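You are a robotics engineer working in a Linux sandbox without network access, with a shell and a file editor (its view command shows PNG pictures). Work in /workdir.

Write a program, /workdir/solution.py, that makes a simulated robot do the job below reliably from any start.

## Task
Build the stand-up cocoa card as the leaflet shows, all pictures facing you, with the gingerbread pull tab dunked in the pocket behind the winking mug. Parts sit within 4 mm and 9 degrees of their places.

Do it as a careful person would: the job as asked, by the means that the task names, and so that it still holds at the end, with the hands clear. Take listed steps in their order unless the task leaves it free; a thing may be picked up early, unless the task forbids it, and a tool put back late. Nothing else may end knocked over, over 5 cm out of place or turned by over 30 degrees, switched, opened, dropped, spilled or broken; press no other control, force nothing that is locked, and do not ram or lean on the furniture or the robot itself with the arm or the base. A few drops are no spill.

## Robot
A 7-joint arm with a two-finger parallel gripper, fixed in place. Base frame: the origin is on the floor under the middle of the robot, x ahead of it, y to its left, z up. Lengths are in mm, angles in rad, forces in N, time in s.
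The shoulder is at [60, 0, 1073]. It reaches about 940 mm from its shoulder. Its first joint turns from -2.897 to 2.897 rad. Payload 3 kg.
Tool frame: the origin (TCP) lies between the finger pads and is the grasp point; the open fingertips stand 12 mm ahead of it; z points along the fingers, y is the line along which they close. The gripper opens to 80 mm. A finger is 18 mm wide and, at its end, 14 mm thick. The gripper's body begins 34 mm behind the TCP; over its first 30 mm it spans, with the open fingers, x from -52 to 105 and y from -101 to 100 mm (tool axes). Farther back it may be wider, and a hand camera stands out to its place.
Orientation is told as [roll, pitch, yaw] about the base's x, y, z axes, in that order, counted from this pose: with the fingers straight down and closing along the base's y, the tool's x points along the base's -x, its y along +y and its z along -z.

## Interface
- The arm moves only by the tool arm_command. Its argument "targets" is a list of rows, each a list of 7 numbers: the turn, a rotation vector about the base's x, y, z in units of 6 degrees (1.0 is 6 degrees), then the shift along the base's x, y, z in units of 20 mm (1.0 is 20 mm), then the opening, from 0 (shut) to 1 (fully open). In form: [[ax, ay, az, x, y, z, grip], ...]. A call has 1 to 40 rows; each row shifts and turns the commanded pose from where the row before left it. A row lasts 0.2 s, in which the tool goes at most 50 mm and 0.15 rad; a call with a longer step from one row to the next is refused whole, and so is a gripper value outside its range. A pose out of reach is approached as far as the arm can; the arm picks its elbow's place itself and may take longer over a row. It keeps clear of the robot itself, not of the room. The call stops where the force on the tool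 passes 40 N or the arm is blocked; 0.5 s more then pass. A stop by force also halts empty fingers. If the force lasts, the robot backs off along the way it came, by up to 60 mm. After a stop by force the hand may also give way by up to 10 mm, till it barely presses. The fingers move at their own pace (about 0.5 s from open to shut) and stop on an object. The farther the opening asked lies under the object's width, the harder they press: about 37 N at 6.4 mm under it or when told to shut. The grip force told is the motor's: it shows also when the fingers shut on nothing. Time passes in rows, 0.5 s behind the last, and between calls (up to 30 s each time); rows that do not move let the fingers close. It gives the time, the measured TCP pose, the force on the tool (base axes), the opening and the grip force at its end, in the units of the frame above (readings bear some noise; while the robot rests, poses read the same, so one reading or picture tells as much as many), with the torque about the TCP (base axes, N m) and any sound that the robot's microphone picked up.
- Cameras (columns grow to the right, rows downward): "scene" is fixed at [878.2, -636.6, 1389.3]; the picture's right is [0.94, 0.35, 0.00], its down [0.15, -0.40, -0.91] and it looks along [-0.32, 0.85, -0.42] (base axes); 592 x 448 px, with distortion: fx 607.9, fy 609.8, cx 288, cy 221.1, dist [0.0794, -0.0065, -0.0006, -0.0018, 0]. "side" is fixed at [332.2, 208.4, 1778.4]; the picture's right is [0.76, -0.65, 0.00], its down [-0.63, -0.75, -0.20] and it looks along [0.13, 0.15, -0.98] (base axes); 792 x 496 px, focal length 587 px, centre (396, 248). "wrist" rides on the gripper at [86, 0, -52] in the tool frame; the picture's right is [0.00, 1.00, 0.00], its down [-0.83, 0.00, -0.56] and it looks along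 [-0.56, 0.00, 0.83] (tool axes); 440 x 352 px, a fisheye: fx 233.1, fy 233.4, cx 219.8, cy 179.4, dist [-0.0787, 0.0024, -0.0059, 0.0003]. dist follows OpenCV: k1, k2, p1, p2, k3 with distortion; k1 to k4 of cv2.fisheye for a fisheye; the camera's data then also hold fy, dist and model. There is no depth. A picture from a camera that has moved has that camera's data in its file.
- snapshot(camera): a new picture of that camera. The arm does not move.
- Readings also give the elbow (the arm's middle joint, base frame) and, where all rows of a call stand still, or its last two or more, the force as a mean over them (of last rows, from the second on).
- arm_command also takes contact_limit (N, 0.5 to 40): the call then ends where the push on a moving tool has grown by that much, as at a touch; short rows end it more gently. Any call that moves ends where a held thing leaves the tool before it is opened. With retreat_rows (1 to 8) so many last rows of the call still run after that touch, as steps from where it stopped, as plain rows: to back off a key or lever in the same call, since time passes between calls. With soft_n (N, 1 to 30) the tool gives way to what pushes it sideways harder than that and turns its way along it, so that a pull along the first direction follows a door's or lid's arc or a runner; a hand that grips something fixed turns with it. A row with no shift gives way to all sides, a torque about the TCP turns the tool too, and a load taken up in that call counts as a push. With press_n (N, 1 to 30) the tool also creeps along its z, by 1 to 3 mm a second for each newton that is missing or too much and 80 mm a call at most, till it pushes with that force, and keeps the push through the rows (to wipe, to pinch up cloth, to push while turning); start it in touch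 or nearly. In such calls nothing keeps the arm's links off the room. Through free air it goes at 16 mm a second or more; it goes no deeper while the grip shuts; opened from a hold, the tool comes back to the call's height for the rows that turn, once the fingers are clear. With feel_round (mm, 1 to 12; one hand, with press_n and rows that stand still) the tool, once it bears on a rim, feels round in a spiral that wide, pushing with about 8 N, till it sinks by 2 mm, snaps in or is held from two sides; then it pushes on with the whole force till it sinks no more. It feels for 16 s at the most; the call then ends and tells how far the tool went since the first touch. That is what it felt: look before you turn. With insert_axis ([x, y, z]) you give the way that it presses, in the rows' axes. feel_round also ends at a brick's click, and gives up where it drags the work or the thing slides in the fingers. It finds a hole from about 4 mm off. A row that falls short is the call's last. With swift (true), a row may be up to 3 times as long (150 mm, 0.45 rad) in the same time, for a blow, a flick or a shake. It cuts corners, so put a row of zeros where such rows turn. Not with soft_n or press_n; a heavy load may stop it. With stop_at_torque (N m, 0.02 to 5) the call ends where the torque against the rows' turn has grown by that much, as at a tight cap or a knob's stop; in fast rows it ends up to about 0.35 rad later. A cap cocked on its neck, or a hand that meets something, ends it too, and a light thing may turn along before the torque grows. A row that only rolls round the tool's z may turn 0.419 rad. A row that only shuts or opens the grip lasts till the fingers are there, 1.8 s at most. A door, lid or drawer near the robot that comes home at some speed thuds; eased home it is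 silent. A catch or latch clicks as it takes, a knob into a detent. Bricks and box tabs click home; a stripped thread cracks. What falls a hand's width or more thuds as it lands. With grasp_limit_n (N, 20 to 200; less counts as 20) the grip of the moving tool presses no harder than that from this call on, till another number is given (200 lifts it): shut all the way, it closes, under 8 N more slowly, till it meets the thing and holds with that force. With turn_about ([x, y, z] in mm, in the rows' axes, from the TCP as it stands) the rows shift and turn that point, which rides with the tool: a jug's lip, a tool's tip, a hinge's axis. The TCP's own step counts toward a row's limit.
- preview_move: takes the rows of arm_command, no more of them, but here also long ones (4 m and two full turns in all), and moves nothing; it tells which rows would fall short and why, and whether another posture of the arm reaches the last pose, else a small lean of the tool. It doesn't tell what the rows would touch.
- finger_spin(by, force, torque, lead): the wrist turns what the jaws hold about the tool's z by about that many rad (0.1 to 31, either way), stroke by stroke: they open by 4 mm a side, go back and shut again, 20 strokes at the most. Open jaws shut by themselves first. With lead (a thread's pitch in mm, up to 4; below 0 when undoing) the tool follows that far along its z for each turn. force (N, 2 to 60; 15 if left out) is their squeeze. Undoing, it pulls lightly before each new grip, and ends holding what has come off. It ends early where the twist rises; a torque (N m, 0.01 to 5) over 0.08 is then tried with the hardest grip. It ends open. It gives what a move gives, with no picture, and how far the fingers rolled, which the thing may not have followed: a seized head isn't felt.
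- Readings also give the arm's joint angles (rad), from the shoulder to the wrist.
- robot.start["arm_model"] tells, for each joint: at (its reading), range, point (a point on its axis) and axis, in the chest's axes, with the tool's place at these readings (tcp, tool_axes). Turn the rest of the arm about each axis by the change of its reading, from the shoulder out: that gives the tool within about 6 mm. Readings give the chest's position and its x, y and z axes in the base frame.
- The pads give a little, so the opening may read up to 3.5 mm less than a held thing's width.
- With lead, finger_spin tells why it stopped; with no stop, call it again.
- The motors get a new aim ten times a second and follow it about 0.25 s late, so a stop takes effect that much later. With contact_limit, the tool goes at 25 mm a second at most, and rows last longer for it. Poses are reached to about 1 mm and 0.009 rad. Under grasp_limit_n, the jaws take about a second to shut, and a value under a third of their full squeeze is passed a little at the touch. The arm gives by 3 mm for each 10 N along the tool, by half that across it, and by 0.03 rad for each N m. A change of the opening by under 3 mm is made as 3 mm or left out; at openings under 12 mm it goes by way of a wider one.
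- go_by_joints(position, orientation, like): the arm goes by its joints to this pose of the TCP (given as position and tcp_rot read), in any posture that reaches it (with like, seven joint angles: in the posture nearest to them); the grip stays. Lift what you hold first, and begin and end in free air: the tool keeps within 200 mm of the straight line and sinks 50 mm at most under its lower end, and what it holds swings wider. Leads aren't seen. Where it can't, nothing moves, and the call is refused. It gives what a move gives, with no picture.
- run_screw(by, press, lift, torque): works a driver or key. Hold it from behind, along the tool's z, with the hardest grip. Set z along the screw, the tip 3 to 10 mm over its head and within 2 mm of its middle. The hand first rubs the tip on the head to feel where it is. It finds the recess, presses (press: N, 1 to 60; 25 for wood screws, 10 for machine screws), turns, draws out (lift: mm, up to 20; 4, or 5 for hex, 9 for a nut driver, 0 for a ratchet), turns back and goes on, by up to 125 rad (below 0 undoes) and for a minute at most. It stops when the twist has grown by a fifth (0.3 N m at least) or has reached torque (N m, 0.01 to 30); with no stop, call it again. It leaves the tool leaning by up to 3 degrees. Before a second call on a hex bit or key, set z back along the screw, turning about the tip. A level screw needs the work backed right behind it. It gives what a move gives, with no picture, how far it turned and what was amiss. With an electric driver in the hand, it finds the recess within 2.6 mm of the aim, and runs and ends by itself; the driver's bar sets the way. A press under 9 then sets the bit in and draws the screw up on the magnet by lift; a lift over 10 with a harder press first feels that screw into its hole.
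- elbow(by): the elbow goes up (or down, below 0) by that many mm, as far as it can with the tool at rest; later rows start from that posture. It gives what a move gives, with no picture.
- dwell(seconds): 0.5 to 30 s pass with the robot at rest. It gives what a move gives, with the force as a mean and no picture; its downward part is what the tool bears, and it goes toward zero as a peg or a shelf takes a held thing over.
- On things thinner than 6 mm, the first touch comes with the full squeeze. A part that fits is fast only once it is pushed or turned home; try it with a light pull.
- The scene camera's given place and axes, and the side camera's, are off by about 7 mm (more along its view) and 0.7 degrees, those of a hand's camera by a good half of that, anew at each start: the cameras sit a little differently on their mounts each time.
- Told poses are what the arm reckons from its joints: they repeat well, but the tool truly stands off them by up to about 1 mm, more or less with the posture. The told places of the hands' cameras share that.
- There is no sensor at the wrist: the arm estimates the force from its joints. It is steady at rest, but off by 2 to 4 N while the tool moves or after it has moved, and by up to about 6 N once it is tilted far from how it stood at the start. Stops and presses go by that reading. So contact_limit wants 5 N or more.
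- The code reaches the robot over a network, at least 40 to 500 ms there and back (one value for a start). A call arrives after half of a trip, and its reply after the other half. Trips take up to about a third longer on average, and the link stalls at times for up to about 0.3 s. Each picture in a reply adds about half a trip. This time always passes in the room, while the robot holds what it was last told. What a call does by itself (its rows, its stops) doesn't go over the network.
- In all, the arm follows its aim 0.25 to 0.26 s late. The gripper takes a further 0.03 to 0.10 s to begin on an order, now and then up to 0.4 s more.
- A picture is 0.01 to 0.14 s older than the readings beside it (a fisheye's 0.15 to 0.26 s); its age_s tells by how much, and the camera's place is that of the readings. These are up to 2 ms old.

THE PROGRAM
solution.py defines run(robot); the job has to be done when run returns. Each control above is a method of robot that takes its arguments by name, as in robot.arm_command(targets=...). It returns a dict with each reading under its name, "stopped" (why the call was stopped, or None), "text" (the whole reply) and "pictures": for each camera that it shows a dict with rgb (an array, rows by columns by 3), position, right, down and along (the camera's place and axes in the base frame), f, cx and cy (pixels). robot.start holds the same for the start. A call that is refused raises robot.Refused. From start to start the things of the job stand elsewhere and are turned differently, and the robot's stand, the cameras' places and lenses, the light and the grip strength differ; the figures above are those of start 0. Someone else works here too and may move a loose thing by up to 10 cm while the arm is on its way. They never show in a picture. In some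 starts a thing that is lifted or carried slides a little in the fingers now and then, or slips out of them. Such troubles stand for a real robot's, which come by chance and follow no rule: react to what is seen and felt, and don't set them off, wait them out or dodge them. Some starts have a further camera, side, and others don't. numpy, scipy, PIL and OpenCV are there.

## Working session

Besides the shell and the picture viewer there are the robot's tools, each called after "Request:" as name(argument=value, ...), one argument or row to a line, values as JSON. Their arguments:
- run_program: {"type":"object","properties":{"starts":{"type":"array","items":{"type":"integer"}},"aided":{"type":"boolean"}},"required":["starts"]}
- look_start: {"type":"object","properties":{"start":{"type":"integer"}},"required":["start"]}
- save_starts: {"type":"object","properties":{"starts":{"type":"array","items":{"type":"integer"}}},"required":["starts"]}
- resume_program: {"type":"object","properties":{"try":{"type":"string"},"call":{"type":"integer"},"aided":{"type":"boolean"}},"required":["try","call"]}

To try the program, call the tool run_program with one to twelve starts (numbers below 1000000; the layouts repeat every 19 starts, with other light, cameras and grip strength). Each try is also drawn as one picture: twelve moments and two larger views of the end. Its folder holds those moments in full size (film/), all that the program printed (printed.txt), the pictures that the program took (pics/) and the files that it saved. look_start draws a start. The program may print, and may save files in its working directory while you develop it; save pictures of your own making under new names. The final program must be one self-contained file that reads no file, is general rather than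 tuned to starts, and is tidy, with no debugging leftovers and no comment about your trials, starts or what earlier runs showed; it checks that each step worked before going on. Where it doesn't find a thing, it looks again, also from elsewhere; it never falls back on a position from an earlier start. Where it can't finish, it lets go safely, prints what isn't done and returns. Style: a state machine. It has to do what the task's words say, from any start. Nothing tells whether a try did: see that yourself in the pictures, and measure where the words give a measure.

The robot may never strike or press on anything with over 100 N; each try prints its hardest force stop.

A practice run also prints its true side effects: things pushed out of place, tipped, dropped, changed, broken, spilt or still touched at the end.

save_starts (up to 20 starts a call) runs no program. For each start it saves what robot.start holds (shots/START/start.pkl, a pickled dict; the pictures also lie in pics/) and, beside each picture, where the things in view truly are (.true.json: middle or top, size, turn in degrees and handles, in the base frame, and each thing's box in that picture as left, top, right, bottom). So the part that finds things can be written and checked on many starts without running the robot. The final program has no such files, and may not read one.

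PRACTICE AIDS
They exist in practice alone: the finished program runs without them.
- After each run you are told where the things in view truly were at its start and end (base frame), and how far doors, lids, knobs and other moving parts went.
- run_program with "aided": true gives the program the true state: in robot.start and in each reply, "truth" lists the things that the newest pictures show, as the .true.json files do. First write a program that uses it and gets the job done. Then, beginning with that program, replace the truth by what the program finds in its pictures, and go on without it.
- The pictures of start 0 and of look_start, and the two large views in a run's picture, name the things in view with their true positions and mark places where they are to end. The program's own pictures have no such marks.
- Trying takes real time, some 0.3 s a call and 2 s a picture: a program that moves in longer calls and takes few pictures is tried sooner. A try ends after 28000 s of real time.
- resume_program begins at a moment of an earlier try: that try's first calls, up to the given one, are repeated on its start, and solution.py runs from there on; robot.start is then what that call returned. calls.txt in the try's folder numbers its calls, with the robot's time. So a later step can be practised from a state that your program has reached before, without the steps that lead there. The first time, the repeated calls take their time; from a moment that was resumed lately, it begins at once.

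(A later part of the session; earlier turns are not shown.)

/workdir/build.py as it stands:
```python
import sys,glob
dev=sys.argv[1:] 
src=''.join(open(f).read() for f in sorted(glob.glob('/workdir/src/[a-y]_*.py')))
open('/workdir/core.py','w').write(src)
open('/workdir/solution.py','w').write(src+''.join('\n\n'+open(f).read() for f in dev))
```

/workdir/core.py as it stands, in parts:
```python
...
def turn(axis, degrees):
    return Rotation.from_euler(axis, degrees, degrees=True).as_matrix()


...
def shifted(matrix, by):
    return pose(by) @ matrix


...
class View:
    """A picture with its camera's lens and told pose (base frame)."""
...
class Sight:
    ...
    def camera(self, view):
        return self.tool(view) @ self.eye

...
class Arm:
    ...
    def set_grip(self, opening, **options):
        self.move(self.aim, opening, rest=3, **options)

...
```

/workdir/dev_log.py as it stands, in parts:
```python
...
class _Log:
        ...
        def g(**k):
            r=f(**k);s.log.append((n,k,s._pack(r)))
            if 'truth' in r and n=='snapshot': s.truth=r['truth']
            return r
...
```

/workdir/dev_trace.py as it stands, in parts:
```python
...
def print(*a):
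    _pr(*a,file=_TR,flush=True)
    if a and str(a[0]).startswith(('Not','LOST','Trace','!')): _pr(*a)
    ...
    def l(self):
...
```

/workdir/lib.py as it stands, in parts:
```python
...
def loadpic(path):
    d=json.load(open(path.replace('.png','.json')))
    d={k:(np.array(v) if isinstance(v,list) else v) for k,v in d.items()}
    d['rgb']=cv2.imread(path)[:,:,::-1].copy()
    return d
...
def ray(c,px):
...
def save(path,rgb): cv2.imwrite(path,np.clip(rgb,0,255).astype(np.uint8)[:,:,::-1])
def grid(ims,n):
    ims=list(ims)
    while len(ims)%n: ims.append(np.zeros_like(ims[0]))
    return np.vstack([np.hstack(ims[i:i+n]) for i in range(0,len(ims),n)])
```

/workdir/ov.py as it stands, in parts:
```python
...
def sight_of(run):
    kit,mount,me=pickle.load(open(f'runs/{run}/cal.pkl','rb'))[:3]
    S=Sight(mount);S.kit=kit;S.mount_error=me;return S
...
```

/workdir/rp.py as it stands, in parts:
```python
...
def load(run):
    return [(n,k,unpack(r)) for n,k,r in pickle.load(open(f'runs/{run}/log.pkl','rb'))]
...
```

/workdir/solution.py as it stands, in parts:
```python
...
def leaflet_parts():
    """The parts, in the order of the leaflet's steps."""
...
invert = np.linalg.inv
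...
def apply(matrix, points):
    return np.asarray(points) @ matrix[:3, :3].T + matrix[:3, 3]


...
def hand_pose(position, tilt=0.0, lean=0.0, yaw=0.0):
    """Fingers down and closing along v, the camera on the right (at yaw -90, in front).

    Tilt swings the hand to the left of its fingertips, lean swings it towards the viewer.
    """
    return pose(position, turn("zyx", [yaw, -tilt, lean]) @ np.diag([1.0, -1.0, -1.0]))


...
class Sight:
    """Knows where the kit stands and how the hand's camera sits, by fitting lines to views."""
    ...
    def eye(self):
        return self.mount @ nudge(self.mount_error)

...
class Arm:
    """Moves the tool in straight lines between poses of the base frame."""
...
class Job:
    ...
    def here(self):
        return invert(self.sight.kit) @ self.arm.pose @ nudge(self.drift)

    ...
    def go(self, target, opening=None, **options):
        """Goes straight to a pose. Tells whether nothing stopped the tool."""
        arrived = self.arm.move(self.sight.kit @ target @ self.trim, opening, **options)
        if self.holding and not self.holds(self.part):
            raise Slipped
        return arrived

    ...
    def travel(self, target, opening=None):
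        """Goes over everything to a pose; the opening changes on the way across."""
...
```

```bash
cd /workdir && cat lib.py | head -40; cat ov.py; cat dev_wig.py; python3 - <<'E'
from rp import *
L=load('017_start11');idx=[i for i,l in enumerate(L) if l[0]=='snapshot']
print(idx)
L4=load('017_start4');i4=[i for i,l in enumerate(L4) if l[0]=='snapshot'];print(i4)
def im(L,i,c='wrist'): return cv2.resize(L[i][2]['pictures'][c]['rgb'],None,fx=1.5,fy=1.5,interpolation=cv2.INTER_CUBIC)
save('v/a.png',grid([im(L,[i for i in idx if i>72][0]),im(L,[i for i in idx if i>195][0]),im(L4,[i for i in i4 if i>225][0]),im(L4,i4[-4])],2))
E
```

```text
import numpy as np, cv2, json, pickle
from scipy.spatial.transform import Rotation as Rot
np.set_printoptions(precision=2,suppress=True,linewidth=200)
R0=np.diag([-1.,1,-1])
K=Rot.from_euler('z',-45,degrees=True).as_matrix()
def loadpic(path):
    d=json.load(open(path.replace('.png','.json')))
    d={k:(np.array(v) if isinstance(v,list) else v) for k,v in d.items()}
    d['rgb']=cv2.imread(path)[:,:,::-1].copy()
    return d
def camR(c): 
    M=np.array([c['right'],c['down'],c['along']]); u,s,vt=np.linalg.svd(M); return u@vt
def proj(c,P):
    q=(np.asarray(P,float)-c['position'])@camR(c).T
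    x,y,z=q[...,0],q[...,1],q[...,2]
    k=c.get('dist',np.zeros(5)); fy=c.get('fy',c['f'])
    if c.get('model')=='fisheye':
        r=np.hypot(x,y)+1e-12; t=np.arctan2(r,z); t2=t*t
        s=t*(1+t2*(k[0]+t2*(k[1]+t2*(k[2]+t2*k[3]))))/r
        a,b=x*s,y*s
    else:
        x=x/z;y=y/z;r2=x*x+y*y;s=1+r2*(k[0]+r2*(k[1]+r2*k[4]))
        a=x*s+2*k[2]*x*y+k[3]*(r2+2*x*x);b=y*s+k[2]*(r2+2*y*y)+2*k[3]*x*y
    return np.stack([c['f']*a+c['cx'],fy*b+c['cy']],-1)
def ray(c,px):
    px=np.asarray(px,float); k=c.get('dist',np.zeros(5)); fy=c.get('fy',c['f'])
    a=(px[...,0]-c['cx'])/c['f'];b=(px[...,1]-c['cy'])/fy
    if c.get('model')=='fisheye':
        r=np.hypot(a,b)+1e-12;t=r.copy()
        for _ in range(30):
            t2=t*t;t=np.minimum(r/(1+t2*(k[0]+t2*(k[1]+t2*(k[2]+t2*k[3])))),1.5)
        d=np.stack([a/r*np.sin(t),b/r*np.sin(t),np.cos(t)],-1)
    else:
        x,y=a.copy(),b.copy()
        for _ in range(20):
            r2=x*x+y*y;s=1+r2*(k[0]+r2*(k[1]+r2*k[4]))
            x=(a-2*k[2]*x*y-k[3]*(r2+2*x*x))/s;y=(b-k[2]*(r2+2*y*y)-2*k[3]*x*y)/s
        d=np.stack([x,y,np.ones_like(x)],-1);d/=np.linalg.norm(d,axis=-1,keepdims=True)
    return d@camR(c)
def tri(cs,pxs):
import sys
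from rp import *
def sight_of(run):
    kit,mount,me=pickle.load(open(f'runs/{run}/cal.pkl','rb'))[:3]
    S=Sight(mount);S.kit=kit;S.mount_error=me;return S
def view_of(L,i):
    w=[r['width'] for n,k,r in L[:i] if 'width' in r][-1]
    return View(L[i][2]['pictures']['wrist'],w)
def draw(S,v,pts_tool=(),pts_kit=(),box=(150,130,290,290),f=5):
    im=cv2.resize(np.clip(v.rgb[box[1]:box[3],box[0]:box[2]],0,255).astype(np.uint8),None,fx=f,fy=f,interpolation=cv2.INTER_CUBIC)
    for P,M,c in ((pts_tool,invert(S.eye),(255,0,255)),(pts_kit,invert(S.camera(v)),(0,255,255))):
        if len(P):
            for p in (v.pixels(apply(M,np.array(P)))-box[:2]+0.5)*f-0.5: cv2.circle(im,(int(round(p[0])),int(round(p[1]))),1,c,-1)
    return im
if __name__=='__main__':
    ims=[]
    for run,i,name,hz in (('010_start11',271,'dotted mug',45),('010_start13',260,'dotted mug',43)):
        L=load(run);S=sight_of(run);v=view_of(L,i);S.fit([v],(5,3,2),False)
        p=[p for p in leaflet_parts() if p.name==name][0]
        rim=p.rim();rim=rim[rim[:,0]>5]
        T=apply(invert(hand_pose((1,0,hz))),rim)
        ims.append(draw(S,v,np.vstack([T,pad_lines(v.opening)[0]]),np.vstack([S.lines[0],[(u,16+d,42) for u in range(-22,0,2) for d in (-1.5,1.5)]])))
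    save('v/a.png',np.hstack(ims))
np.set_printoptions(precision=1,suppress=True,linewidth=200)
def run(robot):
    K=turn('z',-45)
    arm=Arm.__new__(Arm);arm.robot=robot;arm.reading=robot.start;arm.aim=arm.pose;arm.opening=0
    P0=arm.pose
    def at(u,v,z): return shifted(P0,K@np.array([u,v-0.05*z,z-4.2]))
    def rel(): return (arm.pose-P0)[:3,3]@K+(0,0,4.2)
    def truth():
        T=robot.snapshot(camera='wrist')['truth'];o=''
        for t in T:
            if 'tree' in t['name']: o+=' card-tcp %s tilt %s'%((np.array(t['centre'])-arm.pose[:3,3])@K,t['tilt'])
            if 'stepped' in t['name']: o+=' base %s'%t['centre'][:2]
        return o
    def F(): return np.array(arm.reading['contact_force'])@K
    print(truth())
    for mode in ('feel','own'):
      for u,v in ((0,0),(0,1.5),(0,-1.5),(1.5,0),(-1.5,0),(1.5,1.5),(-1.5,-1.5),(0,2.5)):
        arm.move(at(u,v,4),pace=4,rest=1);t0=arm.reading['t']
        ok=arm.move(at(u,v,-4),pace=1.5,contact_limit=5);a=rel();s=''
        if not ok:
            if mode=='feel':
                arm.move(arm.aim,rest=2,press_n=4,feel_round=2.5);arm.aim=arm.pose
                s=(arm.reading['stopped'] or '')[:60]
            else:
                z=a[2];c=a.copy()
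                for k in range(16):
                    r=min(0.7+0.15*k,2.5);ang=-np.pi/2+k*np.pi/3
                    arm.move(shifted(P0,K@np.array([c[0]+0.8*r*np.cos(ang),c[1]+r*np.sin(ang),z-4.2-2.0])),pace=5)
                    s+=' %.1f'%(rel()[2]-z)
                    if rel()[2]-z<-1.4 and F()[2]<2.5: break
        b=rel();f=F()
        arm.move(shifted(arm.pose,(0,0,-3)),pace=2,contact_limit=6);c=rel()
        arm.move(shifted(arm.pose,(0,0,14)),pace=5)
        print(mode,(u,v),'touch',a,'after',b,f,'then',c,'dt %.0f'%(arm.reading['t']-t0),s,truth())
[1, 2, 3, 5, 7, 9, 12, 15, 17, 19, 21, 23, 25, 27, 29, 31, 35, 47, 57, 64, 73, 76, 79, 87, 93, 96, 99, 107, 114, 117, 120, 130, 138, 147, 150, 153, 164, 169, 172, 175, 186, 192, 195, 198, 208, 215, 218, 221, 234, 241, 244, 247, 256, 262, 269, 272, 275, 288, 295, 298, 302, 312, 322, 325, 328, 336, 347, 358, 361, 364, 367, 370, 373, 376, 378, 381, 391, 394, 396, 398, 401]
[1, 2, 3, 5, 7, 9, 12, 15, 17, 19, 21, 23, 25, 27, 29, 31, 35, 44, 54, 60, 63, 66, 74, 84, 87, 90, 102, 108, 111, 114, 126, 133, 136, 139, 147, 153, 156, 159, 167, 173, 176, 179, 192, 198, 201, 204, 213, 224, 230, 233, 236, 247, 253, 256, 259, 270, 278, 281, 284, 297, 306, 309, 312, 321, 324, 333, 337, 346, 355, 358, 361, 370, 380, 383, 386, 389, 391, 393, 396, 399, 402, 405]
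```

View /workdir/v/a.png

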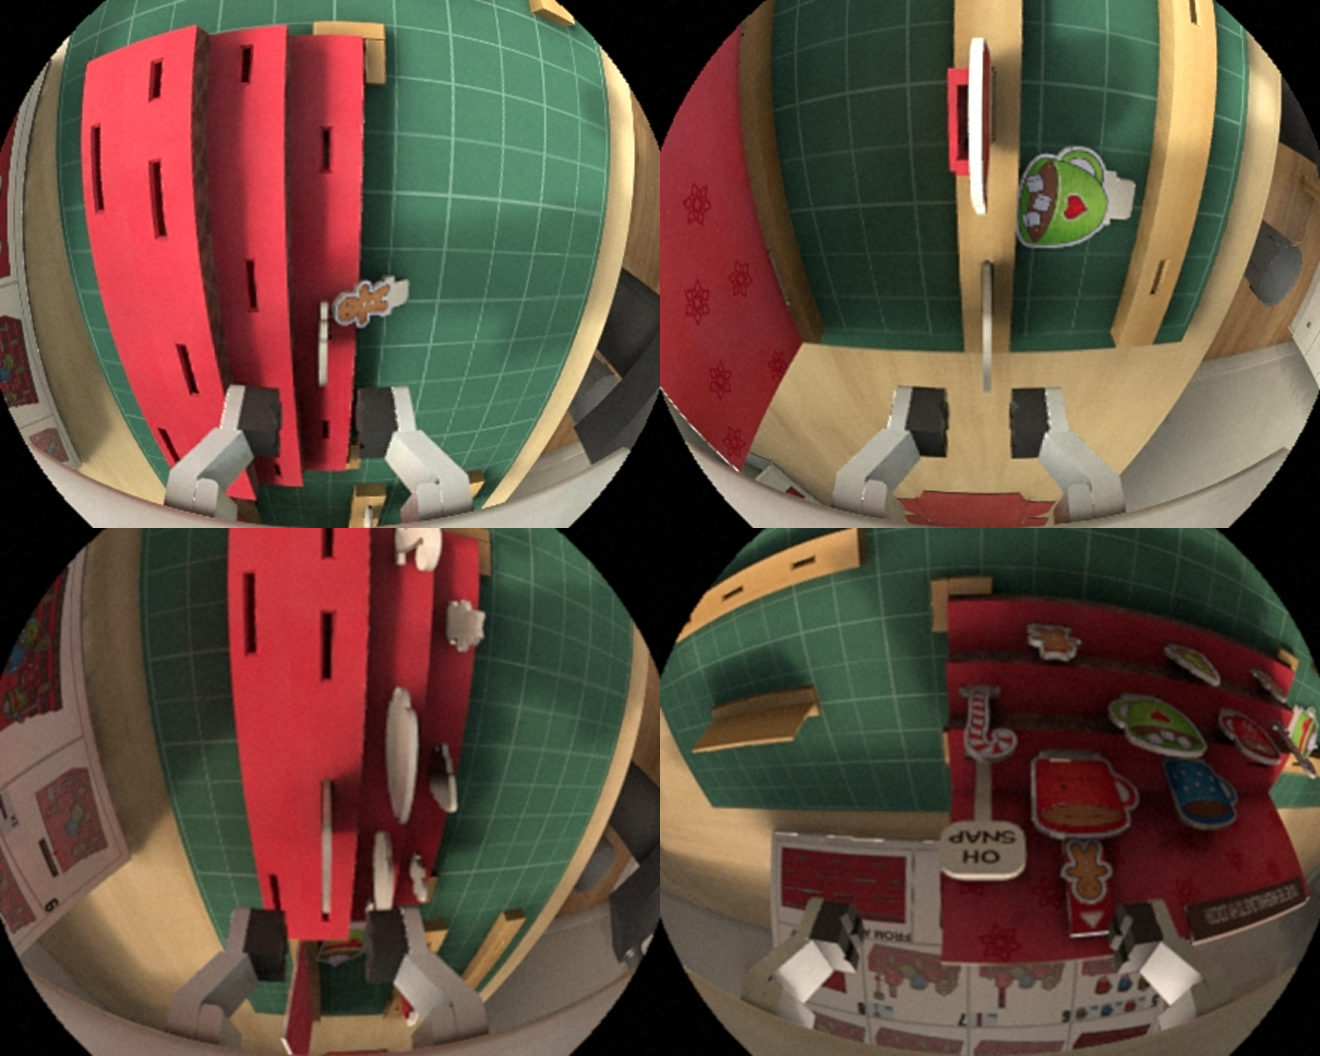

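```bash
cd /workdir && cat > mkres.py <<'E'
"""mkres.py RUN exp.py : builds a solution.py for resuming, with the calibration of RUN embedded"""
import sys,pickle,subprocess,numpy as np
kit,mount,me,looks=pickle.load(open(f'runs/{sys.argv[1]}/cal.pkl','rb'))
open('dev_res.py','w').write(f'''
KIT=np.array({kit.tolist()});MOUNT=np.array({mount.tolist()});ME=np.array({me.tolist()})
np.set_printoptions(precision=1,suppress=True,linewidth=200)
def resumed(robot):
    job=Job.__new__(Job)
    arm=job.arm=Arm.__new__(Arm);arm.robot=robot;arm.reading=robot.snapshot(camera='wrist') if 'position' not in robot.start else robot.start
    arm.aim=arm.pose;arm.opening=arm.width;arm.shoulder=np.array([60,0,1073.])
    job.sight=Sight(MOUNT);job.sight.kit=KIT;job.sight.mount_error=ME
    job.parts=leaflet_parts();job.named={{p.name:p for p in job.parts}};job.backdrop=job.named['backdrop']
    for p in job.parts: p.foot=np.array(p.place,float)
    job.placed=[];job.undone={{}};job.part=job.goal=job.grip=None;job.holding=False;job.drift=np.zeros(6);job.trim=np.eye(4);job.tries=Counter();job.overviews=[]
    return job
def truth(job,key,cam='wrist'):
    T=job.arm.robot.snapshot(camera=cam)['truth']
    for t in T:
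        if key in t['name']: return np.round(apply(invert(job.sight.kit),t['centre']),1),(t['yaw']+45+180)%360-180,t['tilt'],np.array(t['foot_top_z'])-741
def state(job):
    r=job.arm.reading
    return 't%.0f'%r['t'],np.round(job.here[:3,3],1),'F',np.array(r['contact_force'])@KIT[:3,:3],'w',r['width'],(r['stopped'] or '')[:70]
''')
subprocess.run(['python3','build.py','dev_res.py',sys.argv[2]])
E
cat > x1.py <<'E'
def run(robot):
    job=resumed(robot);arm=job.arm
    job.named['marshmallow cup'].foot=None;job.named['gingerbread man'].foot=None
    job.travel(hand_pose((-297,-107,40)),0)
    print(truth(job,'marsh'))
    job.go(hand_pose((-297,-107,20)),rest=1)
    job.go(hand_pose((-297,-107,8)),pace=2,contact_limit=5);print(*state(job))
    for n,to in ((3,(-250,-110)),(3,(-180,-110)),(5,(-100,-120))):
        z=job.here[2,3];arm.aim=arm.pose
        job.go(hand_pose((*to,z)),pace=8,press_n=n);print(*state(job));arm.aim=arm.pose
        print(truth(job,'marsh'))
    z=job.here[2,3]
    job.go(hand_pose((-100,-120,z),yaw=-45),pace=8,press_n=4);print(*state(job));arm.aim=arm.pose
    print(truth(job,'marsh'))
    z=job.here[2,3]
    job.go(hand_pose((-100,-120,z),yaw=-90),pace=8,press_n=4);print(*state(job));arm.aim=arm.pose
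    print(truth(job,'marsh'))
    job.go(hand_pose((-100,-120,60),yaw=-90),40,rest=1);print(truth(job,'marsh'))
    job.go(hand_pose((-30,-140,30)),0,rest=1)
    job.go(hand_pose((-30,-140,5)),pace=2,contact_limit=5);print('board shut',*state(job))
    job.go(hand_pose((-30,-140,30)),40,rest=3)
    job.go(hand_pose((-30,-140,5)),pace=2,contact_limit=5);print('board 40',*state(job))
    job.go(hand_pose((-30,-140,30)),80,rest=3)
    job.go(hand_pose((-30,-140,5)),pace=2,contact_limit=5);print('board 80',*state(job))
    job.go(hand_pose((-30,-200,150)),80,rest=1);truth(job,'marsh')
    job.go(hand_pose((-30,-280,150)),80,rest=1);truth(job,'marsh');truth(job,'marsh','scene')
E
python3 mkres.py 017_start11 x1.py; tail -3 runs/017_start11/calls.txt | cut -c1-200
```

```text
399 600.8 s arm_command
400 604.3 s arm_command
401 604.4 s snapshot
```

Request:
resume_program(
  try="017_start11",
  call=400,
  aided=true,
)

```text
start 11: the program ran to its end; ended at 642 s after 28 calls; force stops 1, the hardest at 41 N; side effects: none; picture: runs/018_start11/film.png
truly, at the start (base frame, mm): gingerbread man cutout middle [658.0, -7.0, 764.0], turned -45.0 degrees; tree biscuit cutout middle [630.0, 112.0, 767.0], turned -45.0 degrees; gingerbread girl cutout middle [583.0, 67.0, 766.0], turned -45.0 degrees; candy cane cutout middle [737.0, 5.0, 773.0], turned -45.0 degrees; snowflake cup cutout middle [311.0, 340.0, 770.0], turned -45.0 degrees; marshmallow cup cutout middle [219.0, 432.0, 770.0], turned -45.0 degrees; candy cane cutout middle [618.0, 32.0, 773.0], turned -45.0 degrees; cream topped mug cutout middle [376.0, 388.0, 777.0], turned -45.0 degrees; dotted mug cutout middle [270.0, 494.0, 773.0], turned -45.0 degrees; winking mug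 cutout middle [327.0, 443.0, 773.0], turned -45.0 degrees; speech bubble cutout middle [704.0, 39.0, 784.0], turned -45.0 degrees; gingerbread pull tab middle [665.0, 75.0, 784.0], turned -45.0 degrees; snowflake backdrop middle [397.0, 511.0, 795.0], turned -45.0 degrees; folded greeting banner middle [739.0, 131.0, 773.0], turned -45.0 degrees; stepped card base middle [559.0, 304.0, 762.0], turned -45.0 degrees; green project board middle [530.0, 276.0, 755.0], turned -45.0 degrees
truly, at the end (base frame, mm): gingerbread man cutout middle [520.0, 256.0, 751.0], turned -45.0 degrees; tree biscuit cutout middle [531.0, 280.0, 768.0], turned -45.0 degrees; gingerbread girl cutout middle [581.0, 230.0, 767.0], turned -45.0 degrees; candy cane cutout middle [481.0, 368.0, 788.0], turned -45.0 degrees; snowflake cup cutout middle [518.0, 331.0, 785.0], turned -45.0 degrees; marshmallow cup cutout middle [306.0, 406.0, 742.0], turned -46.0 degrees; candy cane cutout middle [620.0, 229.0, 788.0], turned -45.0 degrees; cream topped mug cutout middle [514.0, 377.0, 806.0], turned -45.0 degrees; dotted mug cutout middle [559.0, 328.0, 802.0], turned -45.0 degrees; winking mug cutout middle [611.0, 283.0, 802.0], turned -45.0 degrees; speech bubble cutout middle [640.0, 248.0, 813.0], turned -45.0 degrees; gingerbread pull tab middle [615.0, 283.0, 829.0], turned -45.0 degrees; snowflake backdrop middle [590.0, 335.0, 824.0], turned -45.0 degrees; folded greeting banner middle [554.0, 372.0, 867.0], turned -45.0 degrees; green project board middle [531.0, 276.0, 755.0], turned -45.0 degrees; stepped card base middle [559.0, 305.0, 762.0], turned -45.0 degrees
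(array([-298.2, -108.5,    0.4]), 1.0, 90, array([0., 2.]))
t612 [-297.2 -106.4   13.4] F [ 1.1 -0.1  0.6] w 0.0 stopped in row 6: the force on the tool changed by as much as was aske
t613 [-250.  -109.5   13.7] F [-2.1 -1.3  2.7] w 0.0 
(array([-271.3, -108.5,    0.4]), -1.0, 90, array([0., 2.]))
t616 [-180.1 -110.1   11.3] F [-1.2 -0.9  1.2] w 0.0 
(array([-251.5, -108.6,    0.4]), -1.0, 90, array([0., 2.]))
t618 [-116.1 -118.2   11.3] F [ 2.1  1.3 -0.1] w 0.0 stopped in row 11: the force on the tool passed its limit at 41 N (the
(array([-251.5, -108.6,    0.4]), -1.0, 90, array([0., 2.]))
t620 [-101.6 -119.6   11.3] F [-1.8  0.9  2.4] w 0.0 
(array([-251.5, -108.6,    0.4]), -1.0, 90, array([0., 2.]))
t622 [ -99.9 -119.2   11.4] F [-0.3  4.8  4.4] w 0.0 
(array([-251.5, -108.6,    0.4]), -1.0, 90, array([0., 2.]))
(array([-251.5, -108.6,    0.4]), -1.0, 90, array([0., 2.]))
board shut t630 [ -30.  -141.8   11.1] F [-0.4 -1.5  5.7] w 0.0 stopped in row 11: the force on the tool changed by as much as was ask
board 40 t634 [ -30.2 -139.    11.4] F [ 1.4 -1.3 -0.3] w 40.0 stopped in row 12: the force on the tool changed by as much as was ask
board 80 t639 [ -29.6 -140.1   11.5] F [1.  1.6 0.1] w 80.0 stopped in row 12: the force on the tool changed by as much as was ask
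```

```bash
cd /workdir && cat > x1.py <<'E'
def run(robot):
    job=resumed(robot);arm=job.arm
    job.named['marshmallow cup'].foot=None;job.named['gingerbread man'].foot=None
    def card(): return truth(job,'marsh')[0]
    job.travel(hand_pose((-297,-107,40)),0)
    for depth,pace,du in ((0.5,4,30),(1.5,4,30),(2.5,4,-30),(1.5,10,30),(2.5,10,-30)):
        c=card()
        job.go(hand_pose((*c[:2],20)),rest=1)
        job.go(hand_pose((*c[:2],8)),pace=2,contact_limit=5);z=job.here[2,3]
        job.go(hand_pose((*c[:2],z-depth)),rest=2);f=state(job)
        job.go(hand_pose((c[0]+du,c[1],z-depth)),pace=pace,rest=2);g=state(job)
        job.go(hand_pose((c[0]+du,c[1],25)))
        print('press',depth,pace,du,'z%.1f'%z,f[1],f[3],g[1],g[3],'moved',card()-c)
    for z in (12.3,11.7):
        c=card()
        job.go(hand_pose((c[0]-40,c[1],25)),6,rest=1)
        job.go(hand_pose((c[0]-40,c[1],z)),pace=4,rest=2);f=state(job)
        job.go(hand_pose((c[0]+20,c[1],z)),pace=6,rest=1);g=state(job)
        job.go(hand_pose((c[0]+20,c[1],25)))
        print('push',z,f[1],f[3],g[1],g[3],'moved',card()-c,truth(job,'marsh')[1:])
E
python3 mkres.py 017_start11 x1.py
```

```text
(no output)
```

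Request:
resume_program(
  try="017_start11",
  call=400,
  aided=true,
)

```text
start 11: the program ran to its end; ended at 655 s after 51 calls; force stops 0; side effects: none; picture: runs/019_start11/film.png
truly, at the start (base frame, mm): gingerbread man cutout middle [658.0, -7.0, 764.0], turned -45.0 degrees; tree biscuit cutout middle [630.0, 112.0, 767.0], turned -45.0 degrees; gingerbread girl cutout middle [583.0, 67.0, 766.0], turned -45.0 degrees; candy cane cutout middle [737.0, 5.0, 773.0], turned -45.0 degrees; snowflake cup cutout middle [311.0, 340.0, 770.0], turned -45.0 degrees; marshmallow cup cutout middle [219.0, 432.0, 770.0], turned -45.0 degrees; candy cane cutout middle [618.0, 32.0, 773.0], turned -45.0 degrees; cream topped mug cutout middle [376.0, 388.0, 777.0], turned -45.0 degrees; dotted mug cutout middle [270.0, 494.0, 773.0], turned -45.0 degrees; winking mug cutout middle [327.0, 443.0, 773.0], turned -45.0 degrees; speech bubble cutout middle [704.0, 39.0, 784.0], turned -45.0 degrees; gingerbread pull tab middle [665.0, 75.0, 784.0], turned -45.0 degrees; snowflake backdrop middle [397.0, 511.0, 795.0], turned -45.0 degrees; folded greeting banner middle [739.0, 131.0, 773.0], turned -45.0 degrees; stepped card base middle [559.0, 304.0, 762.0], turned -45.0 degrees; green project board middle [530.0, 276.0, 755.0], turned -45.0 degrees
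truly, at the end (base frame, mm): gingerbread man cutout middle [520.0, 256.0, 751.0], turned -45.0 degrees; tree biscuit cutout middle [531.0, 280.0, 768.0], turned -45.0 degrees; gingerbread girl cutout middle [581.0, 231.0, 767.0], turned -45.0 degrees; candy cane cutout middle [481.0, 368.0, 788.0], turned -45.0 degrees; snowflake cup cutout middle [518.0, 331.0, 785.0], turned -45.0 degrees; marshmallow cup cutout middle [355.0, 349.0, 742.0], turned -78.0 degrees; candy cane cutout middle [620.0, 229.0, 788.0], turned -45.0 degrees; cream topped mug cutout middle [513.0, 377.0, 806.0], turned -45.0 degrees; dotted mug cutout middle [559.0, 328.0, 802.0], turned -45.0 degrees; winking mug cutout middle [610.0, 283.0, 802.0], turned -45.0 degrees; speech bubble cutout middle [640.0, 248.0, 813.0], turned -45.0 degrees; gingerbread pull tab middle [615.0, 283.0, 829.0], turned -45.0 degrees; snowflake backdrop middle [590.0, 335.0, 824.0], turned -45.0 degrees; folded greeting banner middle [554.0, 372.0, 867.0], turned -45.0 degrees; green project board middle [531.0, 276.0, 755.0], turned -45.0 degrees; stepped card base middle [559.0, 305.0, 762.0], turned -45.0 degrees
press 0.5 4 30 z13.5 [-298.9 -108.6   13.7] [ 1.3 -0.1  4.1] [-268.5 -108.5   13.6] [-1.2 -1.6  1.8] moved [24.1  0.   0. ]
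press 1.5 4 30 z13.9 [-273.4 -108.1   13.5] [ 3.1 -3.   4.7] [-244.7 -107.8   13.6] [-2.9 -1.6  2.7] moved [23.3  0.6  0. ]
press 2.5 4 -30 z13.5 [-250.9 -107.8   13.4] [ 2.  -3.7  7.7] [-279.1 -107.1   13.5] [ 5.4 -0.9  9.7] moved [-21.2   0.1   0. ]
press 1.5 10 30 z13.5 [-271.6 -107.5   13.7] [ 2.4 -0.6  3.8] [-241.7 -108.1   13.5] [-1.1 -1.7  5.7] moved [19.1 -0.8  0. ]
press 2.5 10 -30 z13.8 [-252.2 -108.7   13.6] [ 2.  -2.3  5.3] [-282.5 -107.6   13.6] [4.6 0.6 5.8] moved [-18.4   0.1   0. ]
push 12.3 [-311.7 -108.2   12.4] [ 1.7  0.7 -0.7] [-251.1 -107.5   11.9] [-0.6 -0.8 -1.1] moved [48.1 -4.4  0. ] (-26.0, 90, array([0., 2.]))
push 11.7 [-263.2 -111.7   11.5] [ 0.1 -0.8 -0.3] [-203.1 -111.3   11.3] [-0.5 -1.2 -1.4] moved [46.6 -1.6  0. ] (-33.0, 90, array([0., 2.]))
```

```bash
cd /workdir && ls runs/018_start11/pics | tail -8; python3 - <<'E'
from rp import *
import glob
fs=sorted(glob.glob('runs/018_start11/pics/*.png'))[-3:]
ims=[cv2.imread(f)[:,:,::-1] for f in fs]
ims=[cv2.resize(i,(660,528),interpolation=cv2.INTER_CUBIC) for i in ims]+[cv2.resize(cv2.imread('start0/pics/000_side.png')[:,:,::-1],(660,528))]
save('v/a.png',grid(ims,2))
E
```

```text
467_wrist.json
467_wrist.png
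476_wrist.json
476_wrist.png
478_wrist.json
478_wrist.png
479_scene.json
479_scene.png
```

View /workdir/v/a.png

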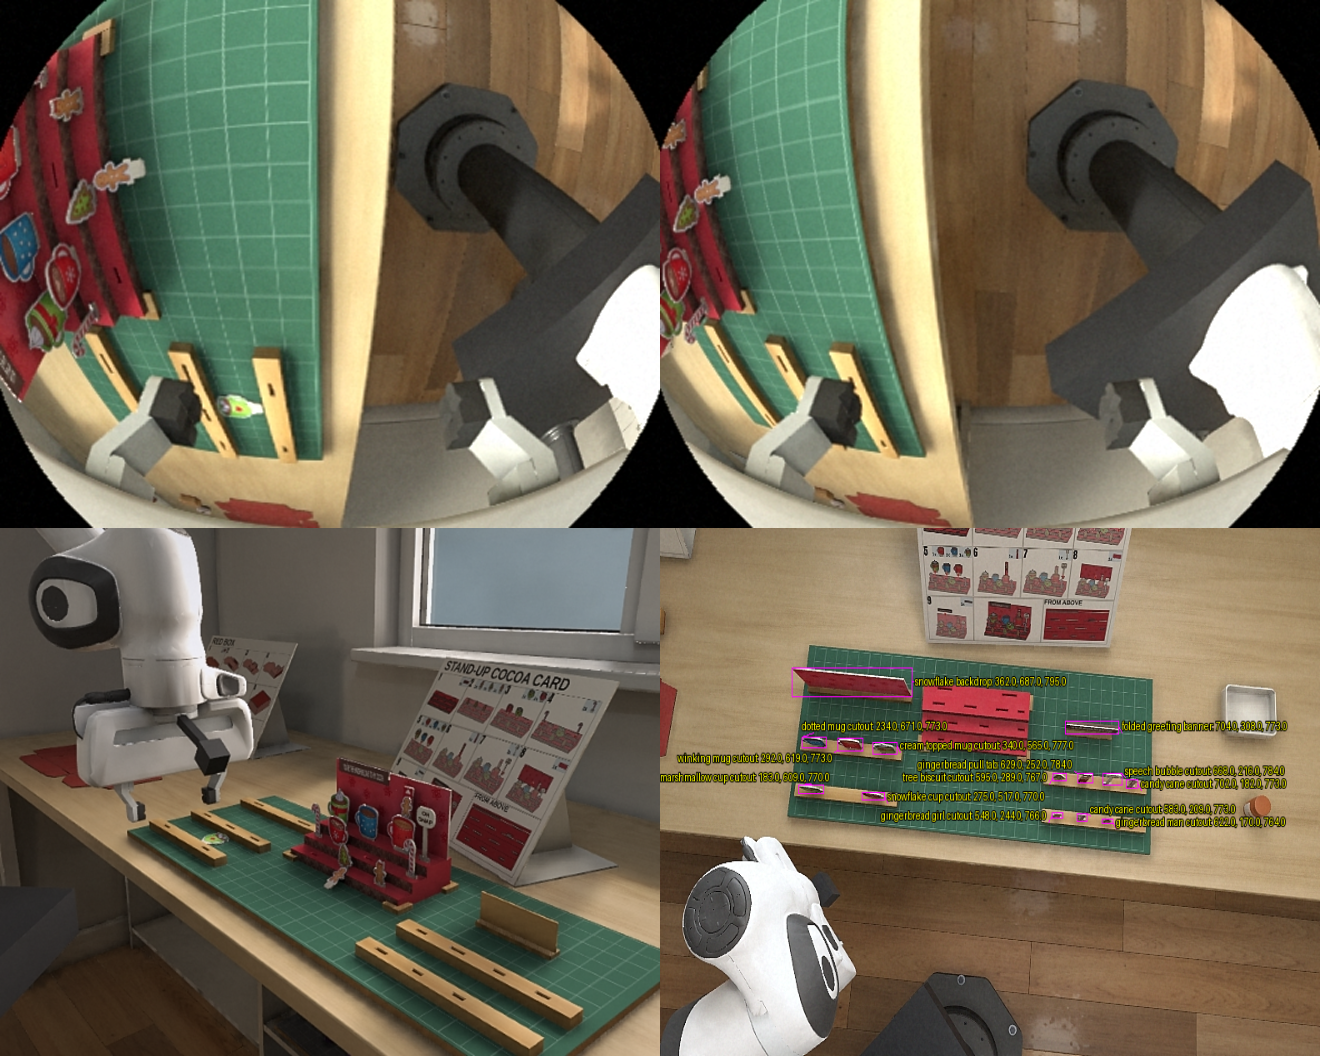

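```bash
cd /workdir && cat > t21.py <<'E'
from ov import *
import glob,json
from lib import loadpic,ray,tri
S=sight_of('017_start11')
A,B=[loadpic(f'runs/018_start11/pics/{n}_wrist.png') for n in (476,478)]
def kitray(c,px):
    v=View(c,80);v.kit=S.kit;cam=S.camera(v)
    d=ray(c,px);d=v.told[:3,:3].T@d
    return cam[:3,3],cam[:3,:3]@d
def onz(c,px,z):
    o,d=kitray(c,np.array(px)/1.5);return o+d*(z-o[2])/d[2]
def t2(pa,pb):
    (o1,d1),(o2,d2)=kitray(A,np.array(pa)/1.5),kitray(B,np.array(pb)/1.5)
    s=np.linalg.lstsq(np.column_stack([d1,-d2]),o2-o1,rcond=None)[0];return (o1+s[0]*d1+o2+s[1]*d2)/2
print(onz(A,(394,100),-11),onz(A,(383,280),-11),onz(B,(921-660,200),-11),onz(B,(935-660,330),-11))
for pa,pb in (((454,346),(1046-660,350)),((570,215),(1175-660,220))):
    P=t2(pa,pb);print(P,apply(S.kit,P))
E
python3 t21.py; python3 - <<'E'
import pickle
st=pickle.load(open('/workdir/shots/11/start.pkl','rb'));print(st['arm_model']);print(st['text'][:1500])
E
cat > x1.py <<'E'
def run(robot):
    job=resumed(robot);arm=job.arm
    for u in (-140,-70,0,70,140):
      for yaw in (0,180):
        T=job.sight.kit@hand_pose((u,-262,-10),lean=90,yaw=yaw)
        mid=job.sight.kit@hand_pose((u,-262,60),lean=90,yaw=yaw)
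        rows=[];a=arm.aim
        for t in (job.sight.kit@hand_pose((u,-230,150),yaw=yaw*0.5),job.sight.kit@hand_pose((u,-230,150),yaw=yaw),mid,T):
            swing=Rotation.from_matrix(t[:3,:3]@a[:3,:3].T).as_rotvec();rows.append(np.r_[np.degrees(swing)/6,(t-a)[:3,3]/20,0.3].tolist());a=t
        print(u,yaw,robot.preview_move(targets=rows)['text'][:420])
E
python3 mkres.py 017_start11 x1.py
```

```text
[  39.68 -241.35  -11.  ] [ -91.74 -243.21  -11.  ] [ -27.95 -237.78  -11.  ] [-143.96 -237.59  -11.  ]
[-217.25 -344.94  -56.84] [163.61 214.29 684.76]
[ -56.84 -457.09  -66.86] [198.24  21.65 674.75]
{'at': [0.77423, -0.27733, 0.00192, 2.38726, -0.00017, 1.02905, 0.7744], 'range': [[-2.86234, 2.86234], [-1.72788, 1.72788], [-2.86234, 2.86234], [0.10472, 3.03687], [-2.86234, 2.86234], [-0.57596, 3.12414], [-3.64774, 2.07694]], 'point': [[60.0, 0.0, 0.0], [60.0, 0.0, 0.0], [-1.9, -60.5, 303.9], [54.7, -4.9, 326.5], [320.2, 255.6, 200.2], [320.2, 255.6, 200.2], [383.2, 317.4, 93.5]], 'axis': [[0.0, 0.0, 1.0], [-0.6991, 0.715, 0.0], [-0.1958, -0.1915, 0.9618], [-0.7005, 0.7136, -0.0005], [0.6127, 0.601, -0.5133], [-0.7006, 0.7136, -0.0006], [0.0024, 0.0014, -1.0]], 'slides': [False, False, False, False, False, False, False], 'tcp': [383.5, 317.5, -6.5], 'tool_axes': [[-1.0, -0.0017, -0.0024], [-0.0017, 1.0, 0.0014], [0.0024, 0.0014, -1.0]]}
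t: 0.0
position: [383.5, 317.4, 1066.4]
tcp_rot: [0.001, -0.002, 0.002]
contact_force: [0.0, 0.0, 0.0]
wrist_torque: [0.0, 0.0, 0.0]
width: 80.0
finger_force: 0.1
joint angles: [0.775, -0.278, 0.002, 2.388, 0.0, 1.03, 0.775]
elbow: [55.0, -4.9, 1400.0]
chest position: [-0.0, -0.0, 1073.1]
chest axes: [[1.0, 0.0, 0.0], [0.0, 1.0, 0.0], [0.0, 0.0, 1.0]]
```

Request:
resume_program(
  try="017_start11",
  call=400,
)

```text
start 11: the program ran to its end; ended at 605 s after 10 calls; force stops 0; side effects: none; picture: runs/020_start11/film.png
truly, at the start (base frame, mm): gingerbread man cutout middle [658.0, -7.0, 764.0], turned -45.0 degrees; tree biscuit cutout middle [630.0, 112.0, 767.0], turned -45.0 degrees; gingerbread girl cutout middle [583.0, 67.0, 766.0], turned -45.0 degrees; candy cane cutout middle [737.0, 5.0, 773.0], turned -45.0 degrees; snowflake cup cutout middle [311.0, 340.0, 770.0], turned -45.0 degrees; marshmallow cup cutout middle [219.0, 432.0, 770.0], turned -45.0 degrees; candy cane cutout middle [618.0, 32.0, 773.0], turned -45.0 degrees; cream topped mug cutout middle [376.0, 388.0, 777.0], turned -45.0 degrees; dotted mug cutout middle [270.0, 494.0, 773.0], turned -45.0 degrees; winking mug cutout middle [327.0, 443.0, 773.0], turned -45.0 degrees; speech bubble cutout middle [704.0, 39.0, 784.0], turned -45.0 degrees; gingerbread pull tab middle [665.0, 75.0, 784.0], turned -45.0 degrees; snowflake backdrop middle [397.0, 511.0, 795.0], turned -45.0 degrees; folded greeting banner middle [739.0, 131.0, 773.0], turned -45.0 degrees; stepped card base middle [559.0, 304.0, 762.0], turned -45.0 degrees; green project board middle [530.0, 276.0, 755.0], turned -45.0 degrees
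truly, at the end (base frame, mm): gingerbread man cutout middle [520.0, 257.0, 751.0], turned -45.0 degrees; tree biscuit cutout middle [531.0, 280.0, 768.0], turned -45.0 degrees; gingerbread girl cutout middle [581.0, 231.0, 767.0], turned -45.0 degrees; candy cane cutout middle [481.0, 368.0, 788.0], turned -45.0 degrees; snowflake cup cutout middle [518.0, 331.0, 785.0], turned -45.0 degrees; marshmallow cup cutout middle [273.0, 439.0, 742.0], turned -44.0 degrees; candy cane cutout middle [620.0, 229.0, 788.0], turned -45.0 degrees; cream topped mug cutout middle [513.0, 377.0, 806.0], turned -45.0 degrees; dotted mug cutout middle [559.0, 328.0, 802.0], turned -45.0 degrees; winking mug cutout middle [610.0, 283.0, 802.0], turned -45.0 degrees; speech bubble cutout middle [640.0, 248.0, 813.0], turned -45.0 degrees; gingerbread pull tab middle [615.0, 283.0, 829.0], turned -45.0 degrees; snowflake backdrop middle [590.0, 335.0, 824.0], turned -45.0 degrees; folded greeting banner middle [554.0, 372.0, 867.0], turned -45.0 degrees; green project board middle [531.0, 276.0, 755.0], turned -45.0 degrees; stepped card base middle [559.0, 305.0, 762.0], turned -45.0 degrees
-140 0 would fall short: row 3, 4 (row 3: the arm would meet the robot's body; short by 58.0 mm and 0.942 rad; no clear posture reaches the last pose from here; it does with the tool turned by [0.0, 0.0, 0.524] rad about the base axes)
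-140 180 would fall short: row 2, 3, 4 (row 2: joint 2, 7 at its end (1 is at the shoulder); short by 1.0 mm and 0.14 rad; no clear posture reaches the last pose from here)
-70 0 would fall short: row 3, 4 (row 3: the arm would meet the robot's body; short by 55.0 mm and 0.908 rad; no clear posture reaches the last pose from here; it does with the tool turned by [-0.262, 0.262, 0.367] rad about the base axes)
-70 180 would fall short: row 2, 3, 4 (row 2: joint 2, 7 at its end (1 is at the shoulder); short by 1.0 mm and 0.332 rad; no clear posture reaches the last pose from here; it does with the tool turned by [-0.262, 0.262, 0.367] rad about the base axes)
0 0 would fall short: row 3, 4 (row 3: joint 4, 7 at its end (1 is at the shoulder); short by 43.0 mm and 0.716 rad; no clear posture reaches the last pose from here; it does with the tool turned by [-0.192, 0.192, 0.0] rad about the base axes)
0 180 would fall short: row 2, 3, 4 (row 2: joint 2, 7 at its end (1 is at the shoulder); short by 1.0 mm and 0.541 rad; no clear posture reaches the last pose from here; it does with the tool turned by [-0.192, 0.192, 0.0] rad about the base axes)
70 0 would fall short: row 3, 4 (row 3: joint 5, 7 at its end (1 is at the shoulder); short by 33.0 mm and 0.541 rad; another posture of the arm reaches the last pose)
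70 180 would fall short: row 2, 3, 4 (row 2: joint 2, 7 at its end (1 is at the shoulder); short by 1.0 mm and 0.698 rad; another posture of the arm reaches the last pose)
140 0 would fall short: row 4 (row 4: joint 2, 6 at its end (1 is at the shoulder); short by 58.0 mm and 0.0 rad; another posture of the arm reaches the last pose)
140 180 would fall short: row 2, 3, 4 (row 2: joint 2, 7 at its end (1 is at the shoulder); short by 1.0 mm and 0.855 rad; another posture of the arm reaches the last pose)
```

```bash
cd /workdir && cat > x1.py <<'E'
def run(robot):
    job=resumed(robot);arm=job.arm
    job.named['marshmallow cup'].foot=None;job.named['gingerbread man'].foot=None
    def card():
        t=truth(job,'marsh');return t[0],t[1]
    job.travel(hand_pose((-297,-107,40)),0)
    def stroke(by,twist=0,yaw=0,pace=2.5,w=0,back=0.12):
        c,y=card();p=c[:2]-back*np.array(by)
        job.go(hand_pose((*p,20),yaw=yaw),w,rest=1)
        job.go(hand_pose((*p,8),yaw=yaw),pace=2,contact_limit=5);z=job.here[2,3]-0.7
        job.go(hand_pose((*p,z),yaw=yaw))
        n=max(int(abs(twist)/15),1)
        for k in range(1,n+1): job.go(hand_pose((*(p+np.array(by)*k/n),z),yaw=yaw+twist*k/n),pace=pace)
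        job.go(hand_pose((*(p+by),25),yaw=yaw+twist))
        c2,y2=card();print('stroke',by,twist,w,'z%.1f'%z,'moved',c2-c,y2-y,'now',c2,y2)
    for k in range(3): stroke((60,0))
    stroke((40,-40));stroke((30,-10))
    stroke((0,0),-45);stroke((0,0),-45,w=10);stroke((0,0),-45,w=20)
    stroke((0,0),-90,w=0)
E
python3 mkres.py 017_start11 x1.py
```

```text
(no output)
```

Request:
resume_program(
  try="017_start11",
  call=400,
  aided=true,
)

```text
start 11: the program ran to its end; ended at 692 s after 76 calls; force stops 0; side effects: none; picture: runs/021_start11/film.png
truly, at the start (base frame, mm): gingerbread man cutout middle [658.0, -7.0, 764.0], turned -45.0 degrees; tree biscuit cutout middle [630.0, 112.0, 767.0], turned -45.0 degrees; gingerbread girl cutout middle [583.0, 67.0, 766.0], turned -45.0 degrees; candy cane cutout middle [737.0, 5.0, 773.0], turned -45.0 degrees; snowflake cup cutout middle [311.0, 340.0, 770.0], turned -45.0 degrees; marshmallow cup cutout middle [219.0, 432.0, 770.0], turned -45.0 degrees; candy cane cutout middle [618.0, 32.0, 773.0], turned -45.0 degrees; cream topped mug cutout middle [376.0, 388.0, 777.0], turned -45.0 degrees; dotted mug cutout middle [270.0, 494.0, 773.0], turned -45.0 degrees; winking mug cutout middle [327.0, 443.0, 773.0], turned -45.0 degrees; speech bubble cutout middle [704.0, 39.0, 784.0], turned -45.0 degrees; gingerbread pull tab middle [665.0, 75.0, 784.0], turned -45.0 degrees; snowflake backdrop middle [397.0, 511.0, 795.0], turned -45.0 degrees; folded greeting banner middle [739.0, 131.0, 773.0], turned -45.0 degrees; stepped card base middle [559.0, 304.0, 762.0], turned -45.0 degrees; green project board middle [530.0, 276.0, 755.0], turned -45.0 degrees
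truly, at the end (base frame, mm): gingerbread man cutout middle [520.0, 256.0, 750.0], turned -45.0 degrees; tree biscuit cutout middle [531.0, 280.0, 768.0], turned -45.0 degrees; gingerbread girl cutout middle [581.0, 231.0, 767.0], turned -45.0 degrees; candy cane cutout middle [481.0, 368.0, 788.0], turned -45.0 degrees; snowflake cup cutout middle [518.0, 331.0, 785.0], turned -45.0 degrees; marshmallow cup cutout middle [396.0, 254.0, 742.0], turned -122.0 degrees; candy cane cutout middle [620.0, 229.0, 788.0], turned -45.0 degrees; cream topped mug cutout middle [513.0, 377.0, 806.0], turned -45.0 degrees; dotted mug cutout middle [559.0, 328.0, 802.0], turned -45.0 degrees; winking mug cutout middle [610.0, 283.0, 802.0], turned -45.0 degrees; speech bubble cutout middle [640.0, 248.0, 813.0], turned -45.0 degrees; gingerbread pull tab middle [615.0, 283.0, 829.0], turned -45.0 degrees; snowflake backdrop middle [590.0, 335.0, 824.0], turned -45.0 degrees; folded greeting banner middle [554.0, 372.0, 867.0], turned -45.0 degrees; green project board middle [531.0, 276.0, 755.0], turned -45.0 degrees; stepped card base middle [559.0, 305.0, 762.0], turned -45.0 degrees
stroke (60, 0) 0 0 z12.7 moved [55.2 -0.1  0. ] 0.0 now [-243.  -108.6    0.4] 1.0
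stroke (60, 0) 0 0 z13.0 moved [53.   0.5  0. ] 4.0 now [-190.  -108.1    0.4] 5.0
stroke (60, 0) 0 0 z12.9 moved [56.6 -0.1  0. ] 0.0 now [-133.4 -108.2    0.4] 5.0
stroke (40, -40) 0 0 z13.0 moved [ 38.8 -39.    0. ] 0.0 now [ -94.6 -147.2    0.4] 5.0
stroke (30, -10) 0 0 z13.1 moved [17.6 -5.   0. ] 0.0 now [ -77.  -152.2    0.4] 5.0
stroke (0, 0) -45 0 z13.1 moved [ 0.8 -0.7  0. ] -13.0 now [ -76.2 -152.9    0.4] -8.0
stroke (0, 0) -45 10 z13.2 moved [-1.5  0.   0. ] -17.0 now [ -77.7 -152.9    0.4] -25.0
stroke (0, 0) -45 20 z13.2 moved [0.  1.4 0. ] -23.0 now [ -77.7 -151.5    0.4] -48.0
stroke (0, 0) -90 0 z13.2 moved [-2.8 -1.4  0. ] -29.0 now [ -80.5 -152.9    0.4] -77.0
```

```bash
cd /workdir && tail -2 runs/021_start11/calls.txt; head -2 runs/021_start11/calls.txt; cat > x1.py <<'E'
def run(robot):
    job=resumed(robot);arm=job.arm
    job.named['marshmallow cup'].foot=None;job.named['gingerbread man'].foot=None
    def card():
        t=truth(job,'marsh');return t[0],t[1]
    def slow(target,rows):
        swing = Rotation.from_matrix((job.sight.kit@target)[:3, :3] @ arm.aim[:3, :3].T).as_rotvec()
        shift=(job.sight.kit@target-arm.aim)[:3,3]
        arm.reading=robot.arm_command(targets=[np.r_[np.degrees(swing)/6/rows,shift/20/rows,arm.opening/80].tolist()]*rows);arm.aim=job.sight.kit@target
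    def stroke(by,twist=0,yaw=0,rows=20,w=0,back=0.1,dz=0.7):
        c,y=card();p=c[:2]-back*np.array(by)
        job.go(hand_pose((*p,20),yaw=yaw),w,rest=1)
        job.go(hand_pose((*p,8),yaw=yaw),pace=2,contact_limit=5);z=job.here[2,3]-dz
        job.go(hand_pose((*p,z),yaw=yaw))
        slow(hand_pose((*(p+by),z),yaw=yaw+twist),rows)
        job.go(hand_pose((*(p+by),25),yaw=yaw+twist))
        c2,y2=card();print('stroke',by,twist,w,rows,'z%.1f'%z,'moved',c2-c,y2-y,'now',c2,y2)
    stroke((0,0),-45,rows=30);stroke((0,0),-45,w=14,rows=30);stroke((0,0),-45,w=14,rows=15,dz=0)
    for k in range(4):
        c,y=card();e=(180-y+180)%360-180
        by=np.array([-70,-194.5+25.2-8])-c[:2]
        if abs(e)<5 and abs(by[1])<2: break
        stroke(by*1.1,np.clip(e*1.2,-60,60),w=14,rows=30,yaw=-20)
    c,y=card();L=50.5;lam=30;top=c[1]-L/2
    def tool(v,z,w=25):
        T=hand_pose((0,0,0),lean=lam);cl=turn('x',lam)[:,1]
        return shifted(T,np.array([c[0],v,z])-11.3*T[:3,2]+w/2*cl)
    def go(v,z,**k):
        job.go(tool(v,z),25,**k);print('E',round(v,1),round(z,1),*state(job)[1:],*truth(job,'marsh'))
    go(top-6,30);go(top-6,-3.0,pace=3,contact_limit=6)
    go(top+3,-3.0,pace=1.5)
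    for th in (15,30,42):
        go(top+3+L*(1-np.cos(np.radians(th)))+0.15*th,L*np.sin(np.radians(th))-3,pace=2)
    z=L*np.sin(np.radians(42))-3;foot=top+L+1+0.15*42
    go(foot-z/np.tan(np.radians(60))-2,z,pace=2)
    arm.set_grip(0);print(*state(job),*truth(job,'marsh'))
    job.go(shifted(tool(foot-z/np.tan(np.radians(60))-2,z),(0,0,20)),pace=3);print(*state(job),*truth(job,'marsh'))
    job.go(hand_pose((-70,-180,90)),pace=5);print(*state(job),*truth(job,'marsh'))
E
python3 mkres.py 017_start11 x1.py
```

```text
475 691.7 s arm_command
476 691.7 s snapshot
1 0.1 s snapshot
2 0.2 s snapshot
```

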